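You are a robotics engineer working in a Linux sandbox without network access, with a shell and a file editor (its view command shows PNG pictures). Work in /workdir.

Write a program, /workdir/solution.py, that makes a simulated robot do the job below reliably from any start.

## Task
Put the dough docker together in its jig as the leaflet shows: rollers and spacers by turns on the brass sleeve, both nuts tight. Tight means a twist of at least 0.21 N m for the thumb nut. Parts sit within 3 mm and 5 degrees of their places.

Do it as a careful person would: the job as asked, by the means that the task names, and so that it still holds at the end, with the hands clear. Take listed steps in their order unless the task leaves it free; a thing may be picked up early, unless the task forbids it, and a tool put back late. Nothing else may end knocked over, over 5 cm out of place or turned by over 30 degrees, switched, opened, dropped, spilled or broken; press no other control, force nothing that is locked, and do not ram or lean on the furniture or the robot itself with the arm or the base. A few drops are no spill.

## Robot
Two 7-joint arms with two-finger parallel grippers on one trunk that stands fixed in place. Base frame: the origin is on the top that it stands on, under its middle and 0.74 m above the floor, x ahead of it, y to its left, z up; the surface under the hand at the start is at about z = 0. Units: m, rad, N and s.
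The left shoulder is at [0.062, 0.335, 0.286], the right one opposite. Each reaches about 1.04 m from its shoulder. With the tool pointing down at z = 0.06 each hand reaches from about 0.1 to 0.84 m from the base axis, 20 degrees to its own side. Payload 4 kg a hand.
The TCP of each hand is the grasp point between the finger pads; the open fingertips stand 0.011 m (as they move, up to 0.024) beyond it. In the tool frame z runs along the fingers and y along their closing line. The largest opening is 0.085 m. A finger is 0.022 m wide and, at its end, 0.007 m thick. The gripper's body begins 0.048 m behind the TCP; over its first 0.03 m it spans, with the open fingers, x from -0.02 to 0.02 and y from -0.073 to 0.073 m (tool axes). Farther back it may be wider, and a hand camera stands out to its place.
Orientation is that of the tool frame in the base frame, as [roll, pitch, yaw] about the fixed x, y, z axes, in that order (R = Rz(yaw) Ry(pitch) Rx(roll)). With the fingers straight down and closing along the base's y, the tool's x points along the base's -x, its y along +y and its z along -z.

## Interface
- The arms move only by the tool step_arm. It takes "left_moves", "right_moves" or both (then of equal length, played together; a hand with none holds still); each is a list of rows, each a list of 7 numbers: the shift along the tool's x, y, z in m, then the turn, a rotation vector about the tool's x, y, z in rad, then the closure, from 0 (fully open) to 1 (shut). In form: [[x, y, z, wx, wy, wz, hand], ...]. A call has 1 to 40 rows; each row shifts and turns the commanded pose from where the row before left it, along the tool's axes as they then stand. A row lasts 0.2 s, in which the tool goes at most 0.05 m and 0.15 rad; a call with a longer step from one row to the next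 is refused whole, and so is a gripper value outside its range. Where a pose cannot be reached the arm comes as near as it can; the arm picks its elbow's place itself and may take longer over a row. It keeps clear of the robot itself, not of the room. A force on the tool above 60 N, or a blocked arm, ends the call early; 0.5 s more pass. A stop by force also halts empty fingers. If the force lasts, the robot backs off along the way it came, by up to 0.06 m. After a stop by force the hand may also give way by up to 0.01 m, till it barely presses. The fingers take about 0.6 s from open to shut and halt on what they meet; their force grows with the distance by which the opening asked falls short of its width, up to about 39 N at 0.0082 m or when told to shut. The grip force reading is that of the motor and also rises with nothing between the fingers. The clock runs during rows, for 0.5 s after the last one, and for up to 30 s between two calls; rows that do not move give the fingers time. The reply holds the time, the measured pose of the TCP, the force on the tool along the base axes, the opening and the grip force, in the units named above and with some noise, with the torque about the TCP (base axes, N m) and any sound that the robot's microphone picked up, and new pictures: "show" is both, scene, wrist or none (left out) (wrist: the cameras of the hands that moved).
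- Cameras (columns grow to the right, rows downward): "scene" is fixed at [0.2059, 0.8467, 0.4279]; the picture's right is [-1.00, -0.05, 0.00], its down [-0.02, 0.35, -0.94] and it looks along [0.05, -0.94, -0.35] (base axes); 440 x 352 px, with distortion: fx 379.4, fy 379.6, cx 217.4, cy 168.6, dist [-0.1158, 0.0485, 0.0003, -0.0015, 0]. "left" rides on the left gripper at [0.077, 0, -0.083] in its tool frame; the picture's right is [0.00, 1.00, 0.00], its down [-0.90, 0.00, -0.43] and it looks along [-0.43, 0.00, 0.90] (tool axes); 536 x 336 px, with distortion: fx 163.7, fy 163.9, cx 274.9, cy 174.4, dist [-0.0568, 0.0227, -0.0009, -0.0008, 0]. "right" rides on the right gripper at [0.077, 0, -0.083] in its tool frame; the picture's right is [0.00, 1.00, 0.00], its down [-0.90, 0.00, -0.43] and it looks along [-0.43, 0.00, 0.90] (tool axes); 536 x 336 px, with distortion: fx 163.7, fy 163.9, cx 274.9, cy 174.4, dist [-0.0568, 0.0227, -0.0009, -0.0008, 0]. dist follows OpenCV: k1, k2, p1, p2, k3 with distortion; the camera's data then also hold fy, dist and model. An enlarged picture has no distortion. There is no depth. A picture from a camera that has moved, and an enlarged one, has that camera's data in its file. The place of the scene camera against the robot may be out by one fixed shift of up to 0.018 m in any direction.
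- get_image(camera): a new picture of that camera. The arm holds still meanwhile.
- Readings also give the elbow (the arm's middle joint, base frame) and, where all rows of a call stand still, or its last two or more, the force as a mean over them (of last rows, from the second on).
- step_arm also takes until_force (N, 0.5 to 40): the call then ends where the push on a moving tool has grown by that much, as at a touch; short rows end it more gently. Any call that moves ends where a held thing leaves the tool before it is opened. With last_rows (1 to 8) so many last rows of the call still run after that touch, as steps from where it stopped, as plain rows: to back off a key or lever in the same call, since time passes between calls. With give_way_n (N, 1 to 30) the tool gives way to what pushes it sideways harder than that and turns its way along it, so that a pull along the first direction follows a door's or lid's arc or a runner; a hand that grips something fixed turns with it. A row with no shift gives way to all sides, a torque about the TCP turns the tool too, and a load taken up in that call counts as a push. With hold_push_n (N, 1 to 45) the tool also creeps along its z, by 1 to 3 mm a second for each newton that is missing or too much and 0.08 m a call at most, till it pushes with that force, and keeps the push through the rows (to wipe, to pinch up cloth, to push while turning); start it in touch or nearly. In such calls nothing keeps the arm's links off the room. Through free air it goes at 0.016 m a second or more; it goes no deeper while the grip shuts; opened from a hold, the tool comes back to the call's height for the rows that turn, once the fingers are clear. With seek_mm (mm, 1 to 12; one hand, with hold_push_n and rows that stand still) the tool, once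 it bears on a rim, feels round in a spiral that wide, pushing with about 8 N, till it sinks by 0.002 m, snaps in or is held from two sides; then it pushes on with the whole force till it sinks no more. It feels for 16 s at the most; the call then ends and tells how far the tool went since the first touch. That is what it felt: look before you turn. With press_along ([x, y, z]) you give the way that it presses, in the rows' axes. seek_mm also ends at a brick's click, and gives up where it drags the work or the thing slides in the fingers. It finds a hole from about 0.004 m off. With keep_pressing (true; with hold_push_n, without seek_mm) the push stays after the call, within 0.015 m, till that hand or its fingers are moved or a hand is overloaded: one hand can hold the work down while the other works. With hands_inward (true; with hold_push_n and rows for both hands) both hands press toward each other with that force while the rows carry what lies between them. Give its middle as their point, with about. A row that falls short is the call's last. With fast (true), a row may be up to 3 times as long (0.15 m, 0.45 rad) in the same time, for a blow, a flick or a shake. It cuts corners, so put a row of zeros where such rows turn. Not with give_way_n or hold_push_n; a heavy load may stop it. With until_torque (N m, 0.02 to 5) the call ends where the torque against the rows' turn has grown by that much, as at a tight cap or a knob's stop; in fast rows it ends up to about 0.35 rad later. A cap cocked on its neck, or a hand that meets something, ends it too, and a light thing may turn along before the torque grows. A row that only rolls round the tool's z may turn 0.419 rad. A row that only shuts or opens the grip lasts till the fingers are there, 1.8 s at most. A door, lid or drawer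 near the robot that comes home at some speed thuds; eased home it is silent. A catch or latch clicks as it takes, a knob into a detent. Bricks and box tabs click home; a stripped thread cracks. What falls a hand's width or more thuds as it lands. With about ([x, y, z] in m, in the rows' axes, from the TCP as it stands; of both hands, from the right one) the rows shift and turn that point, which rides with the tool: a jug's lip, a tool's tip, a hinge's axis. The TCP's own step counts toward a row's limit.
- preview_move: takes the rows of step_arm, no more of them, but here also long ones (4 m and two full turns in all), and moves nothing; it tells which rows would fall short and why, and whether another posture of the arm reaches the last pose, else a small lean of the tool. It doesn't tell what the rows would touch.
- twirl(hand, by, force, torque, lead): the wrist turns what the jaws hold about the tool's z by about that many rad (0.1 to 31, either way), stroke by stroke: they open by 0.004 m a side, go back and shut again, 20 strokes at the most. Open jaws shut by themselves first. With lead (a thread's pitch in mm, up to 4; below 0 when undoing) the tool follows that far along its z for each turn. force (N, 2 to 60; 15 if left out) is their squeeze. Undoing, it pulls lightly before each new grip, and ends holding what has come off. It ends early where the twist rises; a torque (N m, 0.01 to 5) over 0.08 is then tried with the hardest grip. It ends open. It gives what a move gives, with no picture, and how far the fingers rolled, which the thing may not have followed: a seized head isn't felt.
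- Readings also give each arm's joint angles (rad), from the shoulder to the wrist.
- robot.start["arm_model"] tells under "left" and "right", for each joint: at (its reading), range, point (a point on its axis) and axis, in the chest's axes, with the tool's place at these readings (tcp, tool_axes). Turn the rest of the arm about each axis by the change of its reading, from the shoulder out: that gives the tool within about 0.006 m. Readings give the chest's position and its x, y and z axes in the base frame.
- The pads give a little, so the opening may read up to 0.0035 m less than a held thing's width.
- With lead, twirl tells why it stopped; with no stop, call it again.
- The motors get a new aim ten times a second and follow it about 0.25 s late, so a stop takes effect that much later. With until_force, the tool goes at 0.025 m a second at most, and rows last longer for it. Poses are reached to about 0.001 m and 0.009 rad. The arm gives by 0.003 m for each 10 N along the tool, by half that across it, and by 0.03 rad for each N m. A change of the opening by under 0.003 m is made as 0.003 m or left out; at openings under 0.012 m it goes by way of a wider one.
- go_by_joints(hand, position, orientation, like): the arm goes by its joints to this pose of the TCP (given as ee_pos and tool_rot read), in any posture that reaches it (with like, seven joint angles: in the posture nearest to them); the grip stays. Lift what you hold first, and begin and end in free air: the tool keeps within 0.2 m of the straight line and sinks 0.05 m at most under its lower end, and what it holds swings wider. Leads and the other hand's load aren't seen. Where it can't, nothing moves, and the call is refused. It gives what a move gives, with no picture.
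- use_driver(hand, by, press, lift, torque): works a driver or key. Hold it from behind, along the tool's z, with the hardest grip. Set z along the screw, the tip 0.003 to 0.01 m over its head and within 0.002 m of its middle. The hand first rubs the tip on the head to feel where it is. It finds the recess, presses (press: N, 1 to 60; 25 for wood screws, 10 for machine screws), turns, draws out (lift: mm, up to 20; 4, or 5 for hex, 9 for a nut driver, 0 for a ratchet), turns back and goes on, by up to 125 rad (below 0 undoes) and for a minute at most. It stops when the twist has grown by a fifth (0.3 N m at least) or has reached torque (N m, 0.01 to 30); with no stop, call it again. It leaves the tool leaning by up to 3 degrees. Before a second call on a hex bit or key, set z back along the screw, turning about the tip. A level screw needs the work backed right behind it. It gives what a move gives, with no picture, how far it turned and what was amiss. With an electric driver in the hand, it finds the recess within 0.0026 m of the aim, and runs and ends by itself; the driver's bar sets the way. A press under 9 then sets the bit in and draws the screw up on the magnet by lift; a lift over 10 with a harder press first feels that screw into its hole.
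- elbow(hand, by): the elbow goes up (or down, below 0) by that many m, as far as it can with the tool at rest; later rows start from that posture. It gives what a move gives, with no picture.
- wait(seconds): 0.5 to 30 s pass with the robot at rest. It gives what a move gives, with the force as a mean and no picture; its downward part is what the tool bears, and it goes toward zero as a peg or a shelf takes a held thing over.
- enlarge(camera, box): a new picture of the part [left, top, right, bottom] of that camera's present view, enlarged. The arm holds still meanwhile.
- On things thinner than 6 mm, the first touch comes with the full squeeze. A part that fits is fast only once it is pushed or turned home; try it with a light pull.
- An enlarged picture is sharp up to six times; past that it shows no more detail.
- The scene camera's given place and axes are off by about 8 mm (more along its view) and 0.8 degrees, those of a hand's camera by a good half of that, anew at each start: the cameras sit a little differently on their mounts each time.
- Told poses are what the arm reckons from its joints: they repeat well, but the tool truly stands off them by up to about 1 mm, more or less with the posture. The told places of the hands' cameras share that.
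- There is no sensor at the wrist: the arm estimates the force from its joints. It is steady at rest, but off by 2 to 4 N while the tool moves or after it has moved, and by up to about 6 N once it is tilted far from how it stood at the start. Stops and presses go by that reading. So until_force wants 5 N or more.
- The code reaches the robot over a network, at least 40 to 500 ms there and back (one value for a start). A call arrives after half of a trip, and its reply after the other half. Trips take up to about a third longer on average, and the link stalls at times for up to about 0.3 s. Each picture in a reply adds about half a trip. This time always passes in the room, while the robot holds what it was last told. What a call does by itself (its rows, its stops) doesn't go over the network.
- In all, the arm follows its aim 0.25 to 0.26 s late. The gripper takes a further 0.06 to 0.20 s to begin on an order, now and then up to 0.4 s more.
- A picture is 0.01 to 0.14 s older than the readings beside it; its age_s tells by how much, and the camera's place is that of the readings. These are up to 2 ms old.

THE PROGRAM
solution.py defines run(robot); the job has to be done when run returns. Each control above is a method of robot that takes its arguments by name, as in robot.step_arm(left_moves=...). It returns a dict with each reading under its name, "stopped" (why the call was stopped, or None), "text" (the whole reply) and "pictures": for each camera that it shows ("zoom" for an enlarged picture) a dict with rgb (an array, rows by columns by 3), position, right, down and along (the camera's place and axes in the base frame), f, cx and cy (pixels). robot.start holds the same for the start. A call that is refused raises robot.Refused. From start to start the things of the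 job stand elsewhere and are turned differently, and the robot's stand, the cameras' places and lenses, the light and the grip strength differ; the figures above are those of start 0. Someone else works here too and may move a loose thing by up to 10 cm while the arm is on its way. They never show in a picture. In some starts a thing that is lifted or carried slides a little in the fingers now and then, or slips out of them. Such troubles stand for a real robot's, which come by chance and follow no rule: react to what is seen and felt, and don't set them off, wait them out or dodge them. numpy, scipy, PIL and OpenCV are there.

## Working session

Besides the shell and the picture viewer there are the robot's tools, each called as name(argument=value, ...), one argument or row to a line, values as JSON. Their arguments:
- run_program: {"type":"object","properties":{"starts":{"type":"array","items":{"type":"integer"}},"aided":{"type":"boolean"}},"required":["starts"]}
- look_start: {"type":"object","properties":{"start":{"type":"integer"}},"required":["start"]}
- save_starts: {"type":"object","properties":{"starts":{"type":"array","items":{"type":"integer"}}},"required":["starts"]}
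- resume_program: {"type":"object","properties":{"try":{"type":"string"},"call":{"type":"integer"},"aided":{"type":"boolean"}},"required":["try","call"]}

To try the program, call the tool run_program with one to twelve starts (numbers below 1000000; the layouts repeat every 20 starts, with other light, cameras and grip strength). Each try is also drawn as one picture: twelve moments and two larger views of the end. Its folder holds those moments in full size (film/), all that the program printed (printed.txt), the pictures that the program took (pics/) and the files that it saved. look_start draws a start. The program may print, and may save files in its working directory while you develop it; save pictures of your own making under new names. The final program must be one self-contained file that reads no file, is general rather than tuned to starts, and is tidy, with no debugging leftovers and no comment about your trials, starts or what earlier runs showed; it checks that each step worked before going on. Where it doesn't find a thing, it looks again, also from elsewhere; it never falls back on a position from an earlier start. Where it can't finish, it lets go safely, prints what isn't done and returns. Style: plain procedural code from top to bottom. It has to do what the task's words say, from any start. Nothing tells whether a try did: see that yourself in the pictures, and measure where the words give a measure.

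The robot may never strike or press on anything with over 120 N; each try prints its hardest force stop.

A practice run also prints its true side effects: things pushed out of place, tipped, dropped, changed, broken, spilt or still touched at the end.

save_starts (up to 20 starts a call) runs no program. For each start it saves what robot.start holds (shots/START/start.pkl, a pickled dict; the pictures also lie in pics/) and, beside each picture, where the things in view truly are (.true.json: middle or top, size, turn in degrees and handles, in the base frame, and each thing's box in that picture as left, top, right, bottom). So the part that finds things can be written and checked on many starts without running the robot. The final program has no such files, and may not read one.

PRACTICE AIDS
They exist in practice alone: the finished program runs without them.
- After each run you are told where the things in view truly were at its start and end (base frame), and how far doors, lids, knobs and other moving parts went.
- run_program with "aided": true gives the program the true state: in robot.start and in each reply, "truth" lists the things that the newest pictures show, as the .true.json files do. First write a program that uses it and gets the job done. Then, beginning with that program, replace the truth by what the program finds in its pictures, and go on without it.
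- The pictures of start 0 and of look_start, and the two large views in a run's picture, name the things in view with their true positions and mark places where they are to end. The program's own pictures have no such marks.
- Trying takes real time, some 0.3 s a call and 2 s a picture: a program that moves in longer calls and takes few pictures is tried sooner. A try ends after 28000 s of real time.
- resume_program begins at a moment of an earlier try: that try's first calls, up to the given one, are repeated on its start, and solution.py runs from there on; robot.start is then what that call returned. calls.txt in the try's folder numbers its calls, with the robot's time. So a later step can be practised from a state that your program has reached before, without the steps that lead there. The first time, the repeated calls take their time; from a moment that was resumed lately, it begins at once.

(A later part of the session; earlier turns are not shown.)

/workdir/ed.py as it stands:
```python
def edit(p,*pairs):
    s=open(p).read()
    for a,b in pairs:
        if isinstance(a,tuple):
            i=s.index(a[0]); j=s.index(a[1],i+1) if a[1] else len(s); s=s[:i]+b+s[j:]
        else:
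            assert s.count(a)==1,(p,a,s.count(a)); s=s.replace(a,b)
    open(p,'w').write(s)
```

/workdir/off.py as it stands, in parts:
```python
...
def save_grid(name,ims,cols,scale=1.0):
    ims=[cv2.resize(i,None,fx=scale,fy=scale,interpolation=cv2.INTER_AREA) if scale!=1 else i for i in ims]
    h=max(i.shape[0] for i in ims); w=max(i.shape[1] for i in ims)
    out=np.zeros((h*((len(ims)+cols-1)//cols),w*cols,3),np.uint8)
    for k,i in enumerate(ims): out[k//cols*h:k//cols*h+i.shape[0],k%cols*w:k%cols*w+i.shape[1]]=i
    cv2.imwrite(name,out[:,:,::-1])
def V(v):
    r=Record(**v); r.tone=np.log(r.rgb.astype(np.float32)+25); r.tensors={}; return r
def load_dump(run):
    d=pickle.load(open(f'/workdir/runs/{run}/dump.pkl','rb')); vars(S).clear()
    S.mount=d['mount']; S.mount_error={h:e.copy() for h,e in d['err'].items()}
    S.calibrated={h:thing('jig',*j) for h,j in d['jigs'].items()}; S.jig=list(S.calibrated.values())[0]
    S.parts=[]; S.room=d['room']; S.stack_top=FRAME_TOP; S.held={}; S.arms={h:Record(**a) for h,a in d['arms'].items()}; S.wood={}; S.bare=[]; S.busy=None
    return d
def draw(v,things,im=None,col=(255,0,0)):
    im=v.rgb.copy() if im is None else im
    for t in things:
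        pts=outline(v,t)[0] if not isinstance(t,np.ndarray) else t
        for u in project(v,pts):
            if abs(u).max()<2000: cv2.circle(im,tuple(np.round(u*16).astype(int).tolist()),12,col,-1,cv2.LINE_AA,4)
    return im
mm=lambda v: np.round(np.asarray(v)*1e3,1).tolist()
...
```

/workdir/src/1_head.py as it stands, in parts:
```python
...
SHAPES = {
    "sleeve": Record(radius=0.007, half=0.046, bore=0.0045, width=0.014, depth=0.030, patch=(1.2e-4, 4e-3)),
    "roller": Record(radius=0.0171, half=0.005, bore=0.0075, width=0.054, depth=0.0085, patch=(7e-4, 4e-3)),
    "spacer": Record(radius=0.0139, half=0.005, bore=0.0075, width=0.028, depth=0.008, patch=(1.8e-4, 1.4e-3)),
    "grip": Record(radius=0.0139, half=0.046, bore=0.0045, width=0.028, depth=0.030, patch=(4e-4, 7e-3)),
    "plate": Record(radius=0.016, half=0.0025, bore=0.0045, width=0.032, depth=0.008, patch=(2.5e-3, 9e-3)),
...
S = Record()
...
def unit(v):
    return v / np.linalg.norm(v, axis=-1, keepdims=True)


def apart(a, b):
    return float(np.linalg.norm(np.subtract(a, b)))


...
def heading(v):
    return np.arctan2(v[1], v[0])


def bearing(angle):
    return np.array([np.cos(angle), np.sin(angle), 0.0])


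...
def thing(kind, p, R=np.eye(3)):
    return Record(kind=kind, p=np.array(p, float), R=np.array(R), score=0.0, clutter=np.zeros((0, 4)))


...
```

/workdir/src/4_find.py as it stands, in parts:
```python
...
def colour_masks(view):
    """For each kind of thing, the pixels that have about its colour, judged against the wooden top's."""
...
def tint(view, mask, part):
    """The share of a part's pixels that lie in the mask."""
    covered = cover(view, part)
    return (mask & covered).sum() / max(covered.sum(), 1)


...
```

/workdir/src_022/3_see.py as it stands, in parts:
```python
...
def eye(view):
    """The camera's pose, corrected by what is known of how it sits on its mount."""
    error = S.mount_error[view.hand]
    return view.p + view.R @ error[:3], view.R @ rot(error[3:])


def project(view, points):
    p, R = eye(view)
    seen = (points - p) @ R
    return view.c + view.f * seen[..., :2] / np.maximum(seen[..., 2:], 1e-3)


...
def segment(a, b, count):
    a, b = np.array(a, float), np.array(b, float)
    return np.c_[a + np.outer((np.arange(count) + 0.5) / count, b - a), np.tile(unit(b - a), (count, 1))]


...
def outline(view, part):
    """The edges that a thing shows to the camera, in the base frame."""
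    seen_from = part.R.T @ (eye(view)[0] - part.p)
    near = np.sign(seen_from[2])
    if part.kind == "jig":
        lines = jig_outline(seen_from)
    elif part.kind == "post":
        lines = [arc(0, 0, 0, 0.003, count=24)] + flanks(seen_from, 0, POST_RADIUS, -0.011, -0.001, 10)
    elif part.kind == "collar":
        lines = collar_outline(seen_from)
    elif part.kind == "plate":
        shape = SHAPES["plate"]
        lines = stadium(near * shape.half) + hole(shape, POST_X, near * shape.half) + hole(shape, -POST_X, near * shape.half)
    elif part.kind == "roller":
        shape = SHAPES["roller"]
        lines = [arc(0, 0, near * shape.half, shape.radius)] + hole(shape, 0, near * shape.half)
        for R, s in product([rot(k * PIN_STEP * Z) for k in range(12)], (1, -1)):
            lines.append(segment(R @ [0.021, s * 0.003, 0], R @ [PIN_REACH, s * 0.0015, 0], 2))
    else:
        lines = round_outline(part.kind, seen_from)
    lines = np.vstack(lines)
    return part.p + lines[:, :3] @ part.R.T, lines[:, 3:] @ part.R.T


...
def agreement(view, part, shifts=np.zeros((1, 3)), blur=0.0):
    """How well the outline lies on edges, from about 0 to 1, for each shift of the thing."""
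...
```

```bash
cd /workdir; cut -c1-150 runs/025_start30/log.txt | grep -v '  post' | sed -n '6,64p'; echo; cut -c1-170 runs/025_start17/log.txt | grep -v '  post' | sed -n '6,75p'
```

```text
158 parts nut[233, -183, 11]:0.85 nut[164, -236, 12]:0.87 plate[321, -294, 20]:0.93 roller[419, 115, 8]:0.77 roller[327, 179, 8]:0.85 roller[306, 296,
158 STEP nut
181 examine left nut True [232.1, -187.2, 14.6] moved [-1.1, -3.9, 3.9] tilt 44 0.82 clutter 370
195 examine left nut True [231.0, -185.9, 14.0] moved [-1.1, 1.3, -0.6] tilt 36 0.79 clutter 373
208 examine left nut True [231.3, -185.4, 14.2] moved [0.3, 0.4, 0.3] tilt 30 0.81 clutter 364
222   grasp True lean 10 cost 1.56 w 0.0293 31.5
227   in hand [0.8, -0.5, -0.0] [-0.0, -0.4, -0.0] stay/slid 0.47 0.51 w 0.0293
235   SET DOWN
235   TAKE FAILED nut
253   noted new [('nut', [149.1, -102.4, 11.2], 0.9)] gone []
261 examine left nut True [149.0, -102.7, 9.0] moved [-0.1, -0.4, -2.2] tilt 0 0.78 clutter 27
273   grasp True lean 0 cost 0.09 w 0.0279 31.4
276   DROPPED nut [149.7, -102.8, 195.1]
285   noted new [('nut', [150.3, -102.9, 11.3], 0.81)] gone []
285   noted new [('nut', [217.7, 120.2, 19.0], 0.53)] gone []
292 examine left nut True [150.2, -103.1, 9.0] moved [-0.1, -0.2, -2.3] tilt 0 0.78 clutter 28
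305   grasp True lean 0 cost 0.09 w 0.0293 32.0
308    ! step_arm None ['heard: thud'] [221.7, -61.3, 194.5] 
308   DROPPED nut [221.7, -61.3, 194.5]
320   noted new [('nut', [191.4, -81.7, 10.3], 0.81)] gone []
331 examine left nut True [190.8, -82.1, 9.0] moved [-0.3, -0.5, -1.3] tilt 0 0.79 clutter 55
343   grasp True lean 0 cost 0.12 w 0.0296 31.9
348   in hand [0.2, 0.1, 0.0] [0.0, 0.1, -0.0] stay/slid 0.56 0.57 w 0.0296
354     down to 121.5 off [-0.4, -0.1] skew [-1.1, -1.4, 0.1]
359   on post nut 8.0 0.71
359 STEP nut
367   noted new [('nut', [246.4, -444.1, 17.7], 0.52)] gone []
374 examine left nut True [164.2, -237.7, 9.0] moved [0.5, -1.6, -4.0] tilt 0 0.81 clutter 161
386   grasp True lean 0 cost 0.48 w 0.0289 32.1
391    ! step_arm None ['heard: thud'] [343.7, -114.0, 195.2] 
391   DROPPED nut [343.7, -114.0, 195.2]
413   on post nut None 0.1
424   noted new [('nut', [237.5, -319.2, 12.6], 0.77)] gone []
436 examine left nut True [236.6, -319.7, 13.0] moved [-0.3, -0.4, -1.6] tilt 180 0.79 clutter 655
451 examine left nut True [236.7, -320.0, 13.0] moved [0.1, -0.3, -0.0] tilt 180 0.74 clutter 458
464   grasp False lean 65 cost 0.56 w 0.0851 0.0
464   plan nut [236.7, -320.0, 13.0] left refused 1
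479 examine left nut True [236.9, -320.1, 13.0] moved [0.3, -0.0, -0.0] tilt 180 0.82 clutter 491
479   plan nut [236.9, -320.1, 13.0] left refused 1
492   grasp True lean 65 cost 0.56 w 0.0276 32.2
492   high route [-0.6, -0.4, 0.2, 0.2, -1.0, 1.9, -0.5]
496    ! REFUSED go_by_joints left it found no way there; nothing moved [164.8, -35.2, 330.0] [0.7, 0.1, 0.0, 1.9, -0.8, 1.3, -1.1] from [1.4, 0.4, -0
503    ! go_by_joints stopped (left hand): the held thing left the tool; the commanded pose is now the measured one ['heard: thud'] [245.4, -180.4, 37
503   SLIPPED nut [245.4, -180.4, 376.9] 0.0
505   SET DOWN
505   TAKE FAILED nut
530 examine left nut False [215.1, 127.4, 30.0] moved [-6.2, 7.8, 9.8] tilt 127 0.1 clutter 0
530   TAKE FAILED nut
538   noted new [('nut', [217.9, -139.1, 17.7], 0.53)] gone []
564 examine right nut False [216.9, -141.3, 11.5] moved [-1.0, -2.2, -6.2] tilt 93 0.38 clutter 0
564   TAKE FAILED nut
574   noted new [('nut', [324.2, 173.6, 18.2], 0.62)] gone []
590 examine right nut False [325.1, 175.7, 32.6] moved [0.9, 2.1, 14.4] tilt 134 0.05 clutter 0
590   TAKE FAILED nut
610   noted new [('nut', [319.2, -496.7, 18.2], 0.62)] gone []
617 examine right nut True [253.4, -441.2, 21.2] moved [5.9, 1.3, 3.2] tilt 83 0.48 clutter 539
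638 examine left nut True [255.5, -451.6, 9.4] moved [2.0, -10.4, -11.8] tilt 94 0.52 clutter 502
650 examine left nut False [252.7, -440.7, 24.1] moved [-2.7, 11.0, 14.7] tilt 92 0.54 clutter 0
650   TAKE FAILED nut

129 parts grip[178, -93, 45]:0.82 nut[169, -292, 18]T:0.55 nut[137, -225, 17]T:0.81 plate[266, -251, 20]:0.93 roller[384, 158, 7]:0.78 roller[227, 245, 8]:0.77 roller[224
129 STEP nut
158 examine left nut True [135.6, -227.6, 12.6] moved [-1.1, -2.3, -4.4] tilt 30 0.78 clutter 385
169   grasp True lean 16 cost 2.75 w 0.0293 40.8
174   in hand [-0.6, 0.2, -1.4] [-0.0, -19.1, -0.0] stay/slid 0.49 0.72 w 0.0293
181   SET DOWN
181   TAKE FAILED nut
188   noted new [('nut', [49.1, -150.1, 11.2], 0.85)] gone []
193 examine left nut True [49.2, -150.2, 9.0] moved [0.1, -0.0, -2.2] tilt 0 0.8 clutter 7
203   grasp True lean 0 cost 0.34 w 0.0293 40.7
207    ! step_arm None ['heard: thud'] [262.3, 49.2, 195.0] 
207   DROPPED nut [262.3, 49.2, 195.0]
226   on post nut None 0.05
236   noted new [('nut', [382.4, 153.9, 15.0], 0.55), ('nut', [366.9, -236.5, 19.4], 0.54), ('nut', [264.0, -199.9, 13.4], 0.69)] gone []
242   noted new [('nut', [273.3, -461.9, 17.5], 0.57)] gone [('nut', [366.9, -236.5, 19.4])]
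246 examine left nut False [263.2, -195.7, 18.4] moved [-0.8, 4.2, 5.0] tilt 157 0.51 clutter 0
246   TAKE FAILED nut
269 examine left nut True [172.6, -301.9, 17.0] moved [-0.7, 0.1, 2.3] tilt 0 0.81 clutter 584
279   grasp True lean 10 cost 0.89 w 0.0295 40.6
281    ! step_arm stopped in row 8 (left hand): the held thing left the tool; the commanded pose is now the measured one ['heard: thud'] [180.8, -267.1, 195.8] 
281   DROPPED nut [180.8, -267.1, 195.8]
298   noted new [('nut', [173.6, -304.5, 15.0], 0.91)] gone []
314 examine left nut True [173.2, -304.6, 17.0] moved [-0.3, -0.1, 2.0] tilt 0 0.8 clutter 572
324   grasp True lean 10 cost 0.88 w 0.0295 40.8
329   in hand [-0.3, 0.1, 0.0] [-0.0, -0.0, 0.0] stay/slid 0.67 0.66 w 0.0295
333     down to 121.5 off [0.2, 0.0] skew [0.6, 1.4, 0.0]
338   on post nut 9.0 0.59
338 STEP nut
359 examine left nut False [400.1, 158.8, -4.7] moved [17.7, 4.9, -19.6] tilt 80 0.13 clutter 0
359   TAKE FAILED nut
376   noted new [('nut', [214.3, -732.9, 18.2], 0.67)] gone []
381 examine right nut False [272.4, -467.2, 19.1] moved [-0.9, -5.3, 1.6] tilt 98 0.37 clutter 0
381   TAKE FAILED nut
387   noted new [('nut', [361.5, -163.9, 18.7], 0.63)] gone []
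393   noted new [] gone [('nut', [361.5, -163.9, 18.7])]
393   TAKE FAILED nut
413   noted new [('nut', [131.6, -845.8, 18.7], 0.57)] gone []
418 examine right nut True [213.6, -732.3, 22.9] moved [-0.7, 0.7, 4.6] tilt 89 0.64 clutter 505
438 examine right nut True [212.4, -737.8, 22.0] moved [-1.2, -5.5, -0.9] tilt 87 0.61 clutter 487
458 examine right nut True [212.8, -737.7, 20.6] moved [0.4, 0.1, -1.4] tilt 88 0.61 clutter 477
468    ! move short [195.8, -735.7, 40.2] [196.2, -737.8, 62.6] [-1.67, 0.73, -0.11, 1.99, -0.77, 0.59, 2.26]
468   grasp True lean 28 cost 1.8 w 0.0271 40.6
468   high route [2.4, 0.1, 0.1, -0.4, 1.3, 0.7, -1.7]
470    ! step_arm stopped in row 2 (right hand): the force on the tool passed its limit at 60 N (the readings are from after the stop); the commanded pose is now the meas
470   SLIPPED nut [197.2, -739.5, 44.7] 0.0065
473    ! move short [196.1, -736.5, 86.9] [197.2, -739.5, 89.7] [-1.63, 0.62, -0.07, 1.96, -0.69, 0.71, 2.14]
473   SET DOWN
473   TAKE FAILED nut
488   noted new [('nut', [225.4, -464.1, 19.4], 0.65), ('nut', [211.9, -835.5, 18.4], 0.63), ('nut', [212.2, -885.4, 18.9], 0.6), ('nut', [137.3, -723.0, 17.9], 0.66), ('
497 examine right nut True [132.3, -773.0, 14.5] moved [-4.4, 13.4, -3.6] tilt 92 0.54 clutter 103
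518 examine right nut True [139.4, -776.3, 29.9] moved [7.1, -3.4, 15.4] tilt 85 0.56 clutter 168
538 examine right nut True [132.1, -776.0, 15.0] moved [-7.3, 0.3, -14.9] tilt 90 0.58 clutter 95
541    ! REFUSED go_by_joints right it found no way there; nothing moved [112.7, -775.8, 330.0] [-1.9, 0.4, -0.0, 1.5, -0.7, 1.5, 2.0] from [-1.0, 0.5, 0.1, 1.3, 0.5, 1.6
565   grasp True lean 40 cost 2.75 w 0.0336 40.6
565   high route [2.6, -0.1, 0.1, -0.1, 1.3, 0.2, -1.9]
578   in hand [14.7, 0.9, 3.8] [-0.0, 12.2, 0.0] stay/slid 0.35 0.67 w 0.0336
585   SET DOWN
585   TAKE FAILED nut
606 examine right nut True [138.3, -894.7, 21.3] moved [4.8, 7.5, 3.4] tilt 88 0.6 clutter 180
624 examine right nut True [131.2, -895.7, 30.8] moved [-7.1, -1.0, 9.5] tilt 85 0.51 clutter 149
643 examine right nut True [136.5, -895.2, 33.3] moved [5.3, 0.5, 2.4] tilt 85 0.58 clutter 171
668    ! move short [154.8, -898.7, 52.4] [154.5, -894.1, 75.6] [-1.1, 1.04, 0.07, 1.17, 0.52, 1.21, -2.19]
668   grasp True lean 35 cost 1.2 w 0.0319 40.7
670    ! step_arm stopped in row 5 (right hand): the arm was blocked (hand on something outside); the commanded pose is now the measured one [] [154.9, -898.8, 53.5] 
670    ! move short [154.9, -898.8, 53.5] [500.0, -108.3, 96.5] [-1.09, 1.07, 0.08, 1.11, 0.49, 1.27, -2.1]
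670   high route [1.2, -0.4, -0.1, 0.7, -1.3, -0.5, 1.0]
672    ! step_arm stopped in row 6 (right hand): the arm was blocked (hand on something outside); the commanded pose is now the measured one [] [154.2, -898.9, 54.7] 
672    ! move short [154.2, -898.9, 54.7] [154.9, -898.8, 330.0] [-1.1, 1.08, 0.1, 1.08, 0.46, 1.29, -2.03]
673   SLIPPED nut [154.5, -885.2, 56.1] 0.0108
677    ! move short [154.4, -897.8, 100.0] [154.5, -885.2, 101.1] [-1.12, 1.0, 0.03, 1.08, 0.51, 1.37, -1.74]
```

```bash
cd /workdir && cat > t1.py <<'E'
from off import *
ims=[]
for run in ('025_start30','025_start17'):
    d=load_dump(run); last=None
    for k,(views,kind,b,p,R) in enumerate(d['examine']):
        vs=[V(v) for v in views]
        if abs(R[2,2])>.95 or (last is not None and apart(last,p)<0.02): continue
        last=p
        c=np.clip(project(vs[0],p).astype(int),[80,80],[456,256]); cut=lambda im: im[c[1]-80:c[1]+80,c[0]-80:c[0]+80].copy()
        a=cut(vs[0].rgb); cv2.putText(a,f'{run[-2:]}:{k}',(2,12),0,.45,(255,255,255)); ims+=[a,cut(draw(vs[0],[thing('nut',p,R)]))]
        print(run[-2:],k,mm(p),end='; ')
save_grid('m.png',ims,8,0.85)
E
python3 t1.py
```

```text
30 0 [232.1, -187.2, 14.6]; 30 10 [215.1, 127.4, 30.0]; 30 11 [216.9, -141.3, 11.5]; 30 12 [325.1, 175.7, 32.6]; 30 13 [253.4, -441.2, 21.2]; 30 16 [316.0, -489.5, 31.1]; 30 17 [446.3, -437.6, 14.0]; 30 19 [480.9, -512.3, 10.9]; 30 20 [466.6, -453.7, 1.1]; 30 21 [393.5, -579.1, 19.2]; 30 22 [251.2, -491.0, -3.9]; 17 0 [135.6, -227.6, 12.6]; 17 2 [263.2, -195.7, 18.4]; 17 5 [400.1, 158.8, -4.7]; 17 6 [272.4, -467.2, 19.1]; 17 7 [213.6, -732.3, 22.9]; 17 10 [132.3, -773.0, 14.5]; 17 13 [138.3, -894.7, 21.3]; 17 16 [239.8, -474.1, 2.4]; 17 17 [213.4, -732.1, 17.9]; 17 18 [212.2, -882.4, 20.3]; 17 21 [132.1, -896.6, 22.7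]; 17 22 [135.7, -894.3, -4.6]; 17 23 [177.3, -618.9, 3.6]; 17 24 [212.2, -789.0, 31.1]; 17 27 [236.4, -414.4, 7.7]; 17 28 [139.7, -717.3, 32.3]; 17 29 [133.8, -729.3, -2.5]; 
```

View /workdir/m.png

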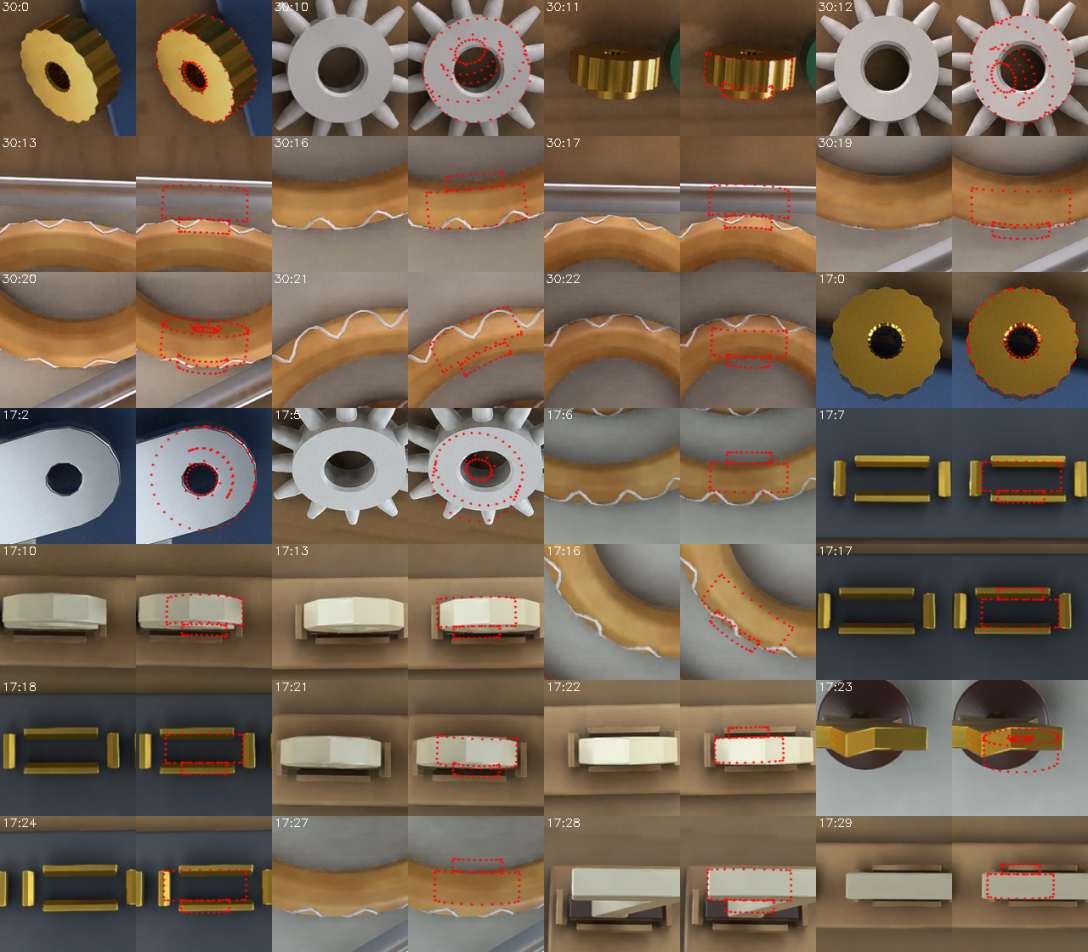

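```bash
cd /workdir && python3 - <<'E'
from ed import edit
edit('src/3_see.py',('''    elif part.kind == "collar":''','''    elif part.kind == "knurl":
        ridges = [SHAPES["nut"].radius * bearing(heading(seen_from) + angle) for angle in np.linspace(-0.9, 0.9, 17)]
        lines = [segment(ridge - 0.004 * Z, ridge + 0.004 * Z, 3) for ridge in ridges]
    elif part.kind == "collar":'''))
E
cat > t1.py <<'E'
from off import *
for run in ('025_start30','025_start17','022_start70','022_start74','022_start77'):
    d=load_dump(run); out=[]
    for k,(views,kind,b,p,R) in enumerate(d['examine']):
        vs=[V(v) for v in views]
        if kind!='nut' or abs(R[2,2])>.95: continue
        t=thing('nut',p,R); S.wood={}
        try: m=colour_masks(vs[1])
        except: pass
        face=abs(unit(eye(vs[0])[0]-p)@R[:,2])
        out.append(f"{k}: f{face:.1f} s{agreement(vs[0],t)[0]:.2f} k"+'/'.join(f"{agreement(v,thing('knurl',p,R),blur=0.001)[0]:.2f}" for v in vs)+f" t{tint(vs[1],m['nut'],t):.1f}")
    print(run,' | '.join(out))
E
python3 t1.py 2>&1 | grep -v Warn
```

```text
025_start30 0: f0.6 s0.82 k0.39/0.34 t0.9 | 1: f1.0 s0.81 k0.27/0.31 t0.9 | 2: f1.0 s0.80 k0.34/0.63 t0.9 | 10: f0.8 s0.16 k-0.01/-0.07 t0.3 | 11: f0.1 s0.43 k0.74/0.85 t1.0 | 12: f0.7 s0.10 k-0.00/-0.03 t0.0 | 13: f0.1 s0.43 k-0.42/-0.50 t0.3 | 14: f0.1 s0.51 k-0.40/-0.39 t0.6 | 15: f0.1 s0.51 k-0.42/-0.55 t0.3 | 16: f0.1 s0.46 k-0.21/-0.24 t0.2 | 17: f0.1 s0.50 k-0.65/-0.71 t0.2 | 18: f0.0 s0.16 k-0.31/-0.42 t0.0 | 19: f0.1 s0.30 k-0.17/-0.17 t0.0 | 20: f0.2 s0.19 k-0.30/-0.37 t0.4 | 21: f0.1 s0.26 k-0.29/-0.43 t0.0 | 22: f0.1 s0.20 k-0.30/-0.36 t0.0
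025_start17 0: f1.0 s0.78 k0.29/-0.10 t0.9 | 2: f1.0 s0.52 k0.28/0.15 t0.0 | 5: f0.8 s0.09 k-0.07/0.03 t0.1 | 6: f0.0 s0.34 k-0.23/-0.26 t0.0 | 7: f0.0 s0.64 k-0.47/-0.52 t0.3 | 8: f0.0 s0.61 k-0.34/-0.44 t0.3 | 9: f0.0 s0.60 k-0.41/-0.49 t0.3 | 10: f0.1 s0.58 k0.02/-0.05 t0.7 | 11: f0.1 s0.58 k-0.14/-0.18 t0.6 | 12: f0.1 s0.62 k0.02/-0.17 t0.7 | 13: f0.0 s0.61 k0.00/-0.14 t0.6 | 14: f0.0 s0.53 k-0.03/-0.13 t0.7 | 15: f0.0 s0.57 k-0.09/-0.11 t0.6 | 16: f0.1 s0.30 k-0.22/-0.27 t0.0 | 17: f0.0 s0.64 k-0.40/-0.47 t0.3 | 18: f0.0 s0.65 k-0.46/-0.51 t0.3 | 19: f0.0 s0.60 k-0.47/-0.54 t0.3 | 20: f0.0 s0.63 k-0.40/-0.45 t0.3 | 21: f0.1 s0.53 k-0.08/-0.12 t0.7 | 22: f0.0 s0.62 k0.04/-0.01 t0.7 | 23: f0.3 s0.16 k-0.33/-0.17 t0.4 | 24: f0.0 s0.64 k-0.26/-0.32 t0.4 | 25: f0.0 s0.61 k-0.50/-0.56 t0.3 | 26: f0.0 s0.62 k-0.32/-0.36 t0.3 | 27: f0.1 s0.45 k-0.18/-0.29 t0.0 | 28: f0.0 s0.59 k-0.19/-0.19 t0.7 | 29: f0.0 s0.63 k-0.02/-0.10 t0.7
022_start70 12: f0.8 s0.85 k-0.06/-0.15 t0.9 | 13: f0.7 s0.83 k0.19/0.07 t0.9 | 14: f0.7 s0.83 k0.20/0.05 t0.9
022_start74 19: f1.0 s0.76 k0.30/-0.56 t0.9 | 20: f0.9 s0.73 k-0.04/-0.07 t0.8 | 21: f1.0 s0.76 k0.29/-0.04 t0.9
022_start77 16: f1.0 s0.80 k0.40/-0.17 t0.9
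```

```bash
cd /workdir && wc -l src/*.py && cat src/1_head.py
```

```text
  139 src/1_head.py
  237 src/2_arm.py
  250 src/3_see.py
  161 src/4_find.py
  213 src/5_plan.py
  223 src/6_look.py
  265 src/7_job.py
 1488 total
"""Puts the dough docker together in its jig, in the order of the leaflet.

The hand cameras find the jig, the parts and what stands in the way, and are calibrated on the jig.
Each part is looked at before it is taken, measured in the fingers, threaded on under a force limit
and looked at again in its place. Lengths are in metres, angles in radians; a pose is (place, axes).
"""
from contextlib import suppress
from itertools import product
from types import SimpleNamespace as Record

import cv2
import numpy as np
from scipy.spatial import cKDTree
from scipy.spatial.transform import Rotation

X, Y, Z = np.eye(3)
DOWN = np.diag([-1.0, 1.0, -1.0])
HANDS = ("right", "left")

# The robot.
UPPER_ARM, FOREARM, WRIST_TO_TCP = 0.4208, 0.3143, 0.3095
WIDEST, HALF_PAD = 0.0853, 0.011
CAMERA_SEAT = np.array([0.0767, 0.0, -0.0832])
TRAVEL_HEIGHT, HOVER = 0.33, 0.06

# The frame in its jig. The jig's x runs from the wooden grip's post to the rollers' post.
POST_X, POST_RADIUS = 0.055, 0.004
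BOARD_TOP, FRAME_TOP, SLEEVE_TOP, PLATE_TOP, POST_TOP = 0.008, 0.017, 0.109, 0.114, 0.126

# The nuts need 0.21 N m; more is asked of the wrist, whose reading of the twist is rough.
THREAD_PITCH_MM, SNUG, TIGHT = 1.25, 0.33, 0.42

# The parts, each about its own z: radius, half its height, radius of the bore, width between the pads,
# how far below its top the fingertips go, and the least and most area of its patch in a picture.
SHAPES = {
    "sleeve": Record(radius=0.007, half=0.046, bore=0.0045, width=0.014, depth=0.030, patch=(1.2e-4, 4e-3)),
    "roller": Record(radius=0.0171, half=0.005, bore=0.0075, width=0.054, depth=0.0085, patch=(7e-4, 4e-3)),
    "spacer": Record(radius=0.0139, half=0.005, bore=0.0075, width=0.028, depth=0.008, patch=(1.8e-4, 1.4e-3)),
    "grip": Record(radius=0.0139, half=0.046, bore=0.0045, width=0.028, depth=0.030, patch=(4e-4, 7e-3)),
    "plate": Record(radius=0.016, half=0.0025, bore=0.0045, width=0.032, depth=0.008, patch=(2.5e-3, 9e-3)),
    "nut": Record(radius=0.0145, half=0.005, bore=0.0042, width=0.030, depth=0.0095, patch=(2e-4, 1.6e-3)),
}
TUBES = ("sleeve", "grip")
PIN_STEP, PIN_REACH = np.pi / 6, 0.028
CHAMFER, COLLAR, COLLAR_RADIUS, PLATE_REST = 0.001, 0.004, 0.0085, 0.018

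# What the program knows at any moment; begin() fills it.
S = Record()


class Stuck(Exception):
    """The job cannot go on."""


class Slipped(Exception):
    """A part has left the fingers."""


# ---------------------------------------------------------------- geometry

def unit(v):
    return v / np.linalg.norm(v, axis=-1, keepdims=True)


def apart(a, b):
    return float(np.linalg.norm(np.subtract(a, b)))


def rot(vector):
    return cv2.Rodrigues(np.asarray(vector, float))[0]


def turn_between(R0, R1):
    """The rotation vector from R0 to R1, in the axes of R0."""
    return Rotation.from_matrix(R0.T @ R1).as_rotvec()


def swing(a, b):
    """The least rotation that lays direction a on direction b."""
    across = np.cross(a, b)
    return rot(across / (np.linalg.norm(across) + 1e-12) * np.arctan2(np.linalg.norm(across), a @ b))


def heading(v):
    return np.arctan2(v[1], v[0])


def bearing(angle):
    return np.array([np.cos(angle), np.sin(angle), 0.0])


def wrapped(angle, period=2 * np.pi):
    return (angle + period / 2) % period - period / 2


def at_height(p, z):
    return np.array([p[0], p[1], z])


def grid(step, *reaches):
    """Shifts a step apart that go either way along each of these vectors, as far as it is long."""
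    counts = [round(np.linalg.norm(reach) / step) for reach in reaches]
    return np.array(list(product(*[np.linspace(-1, 1, 2 * count + 1) for count in counts]))) @ np.array(reaches)


def thing(kind, p, R=np.eye(3)):
    return Record(kind=kind, p=np.array(p, float), R=np.array(R), score=0.0, clutter=np.zeros((0, 4)))


def upright(part):
    return abs(part.R[2, 2]) > 0.9


def underside(kind):
    """How far a part reaches below its middle; the nut has a collar under its knurled head."""
    return SHAPES[kind].half + (COLLAR if kind == "nut" else 0.0)


def resting_height(kind, R):
    """How high a part's middle is above what it rests on."""
    shape, up = SHAPES[kind], R[2, 2]
    return max(shape.half * abs(up) + shape.radius * np.hypot(R[0, 2], R[1, 2]), underside(kind) * up)


def turned_over(part):
    return thing(part.kind, part.p, part.R @ rot(np.pi * Y))


def ends_of(part):
    reach = POST_X * part.R[:, 0] if part.kind == "plate" else SHAPES[part.kind].half * part.R[:, 2]
    return [part.p + reach, part.p - reach]


def in_base(held, pose):
    return thing(held.kind, pose[0] + pose[1] @ held.p, pose[1] @ held.R)


def on_jig(x, z):
    return at_height(S.jig.p + x * S.jig.R[:, 0], z)
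```

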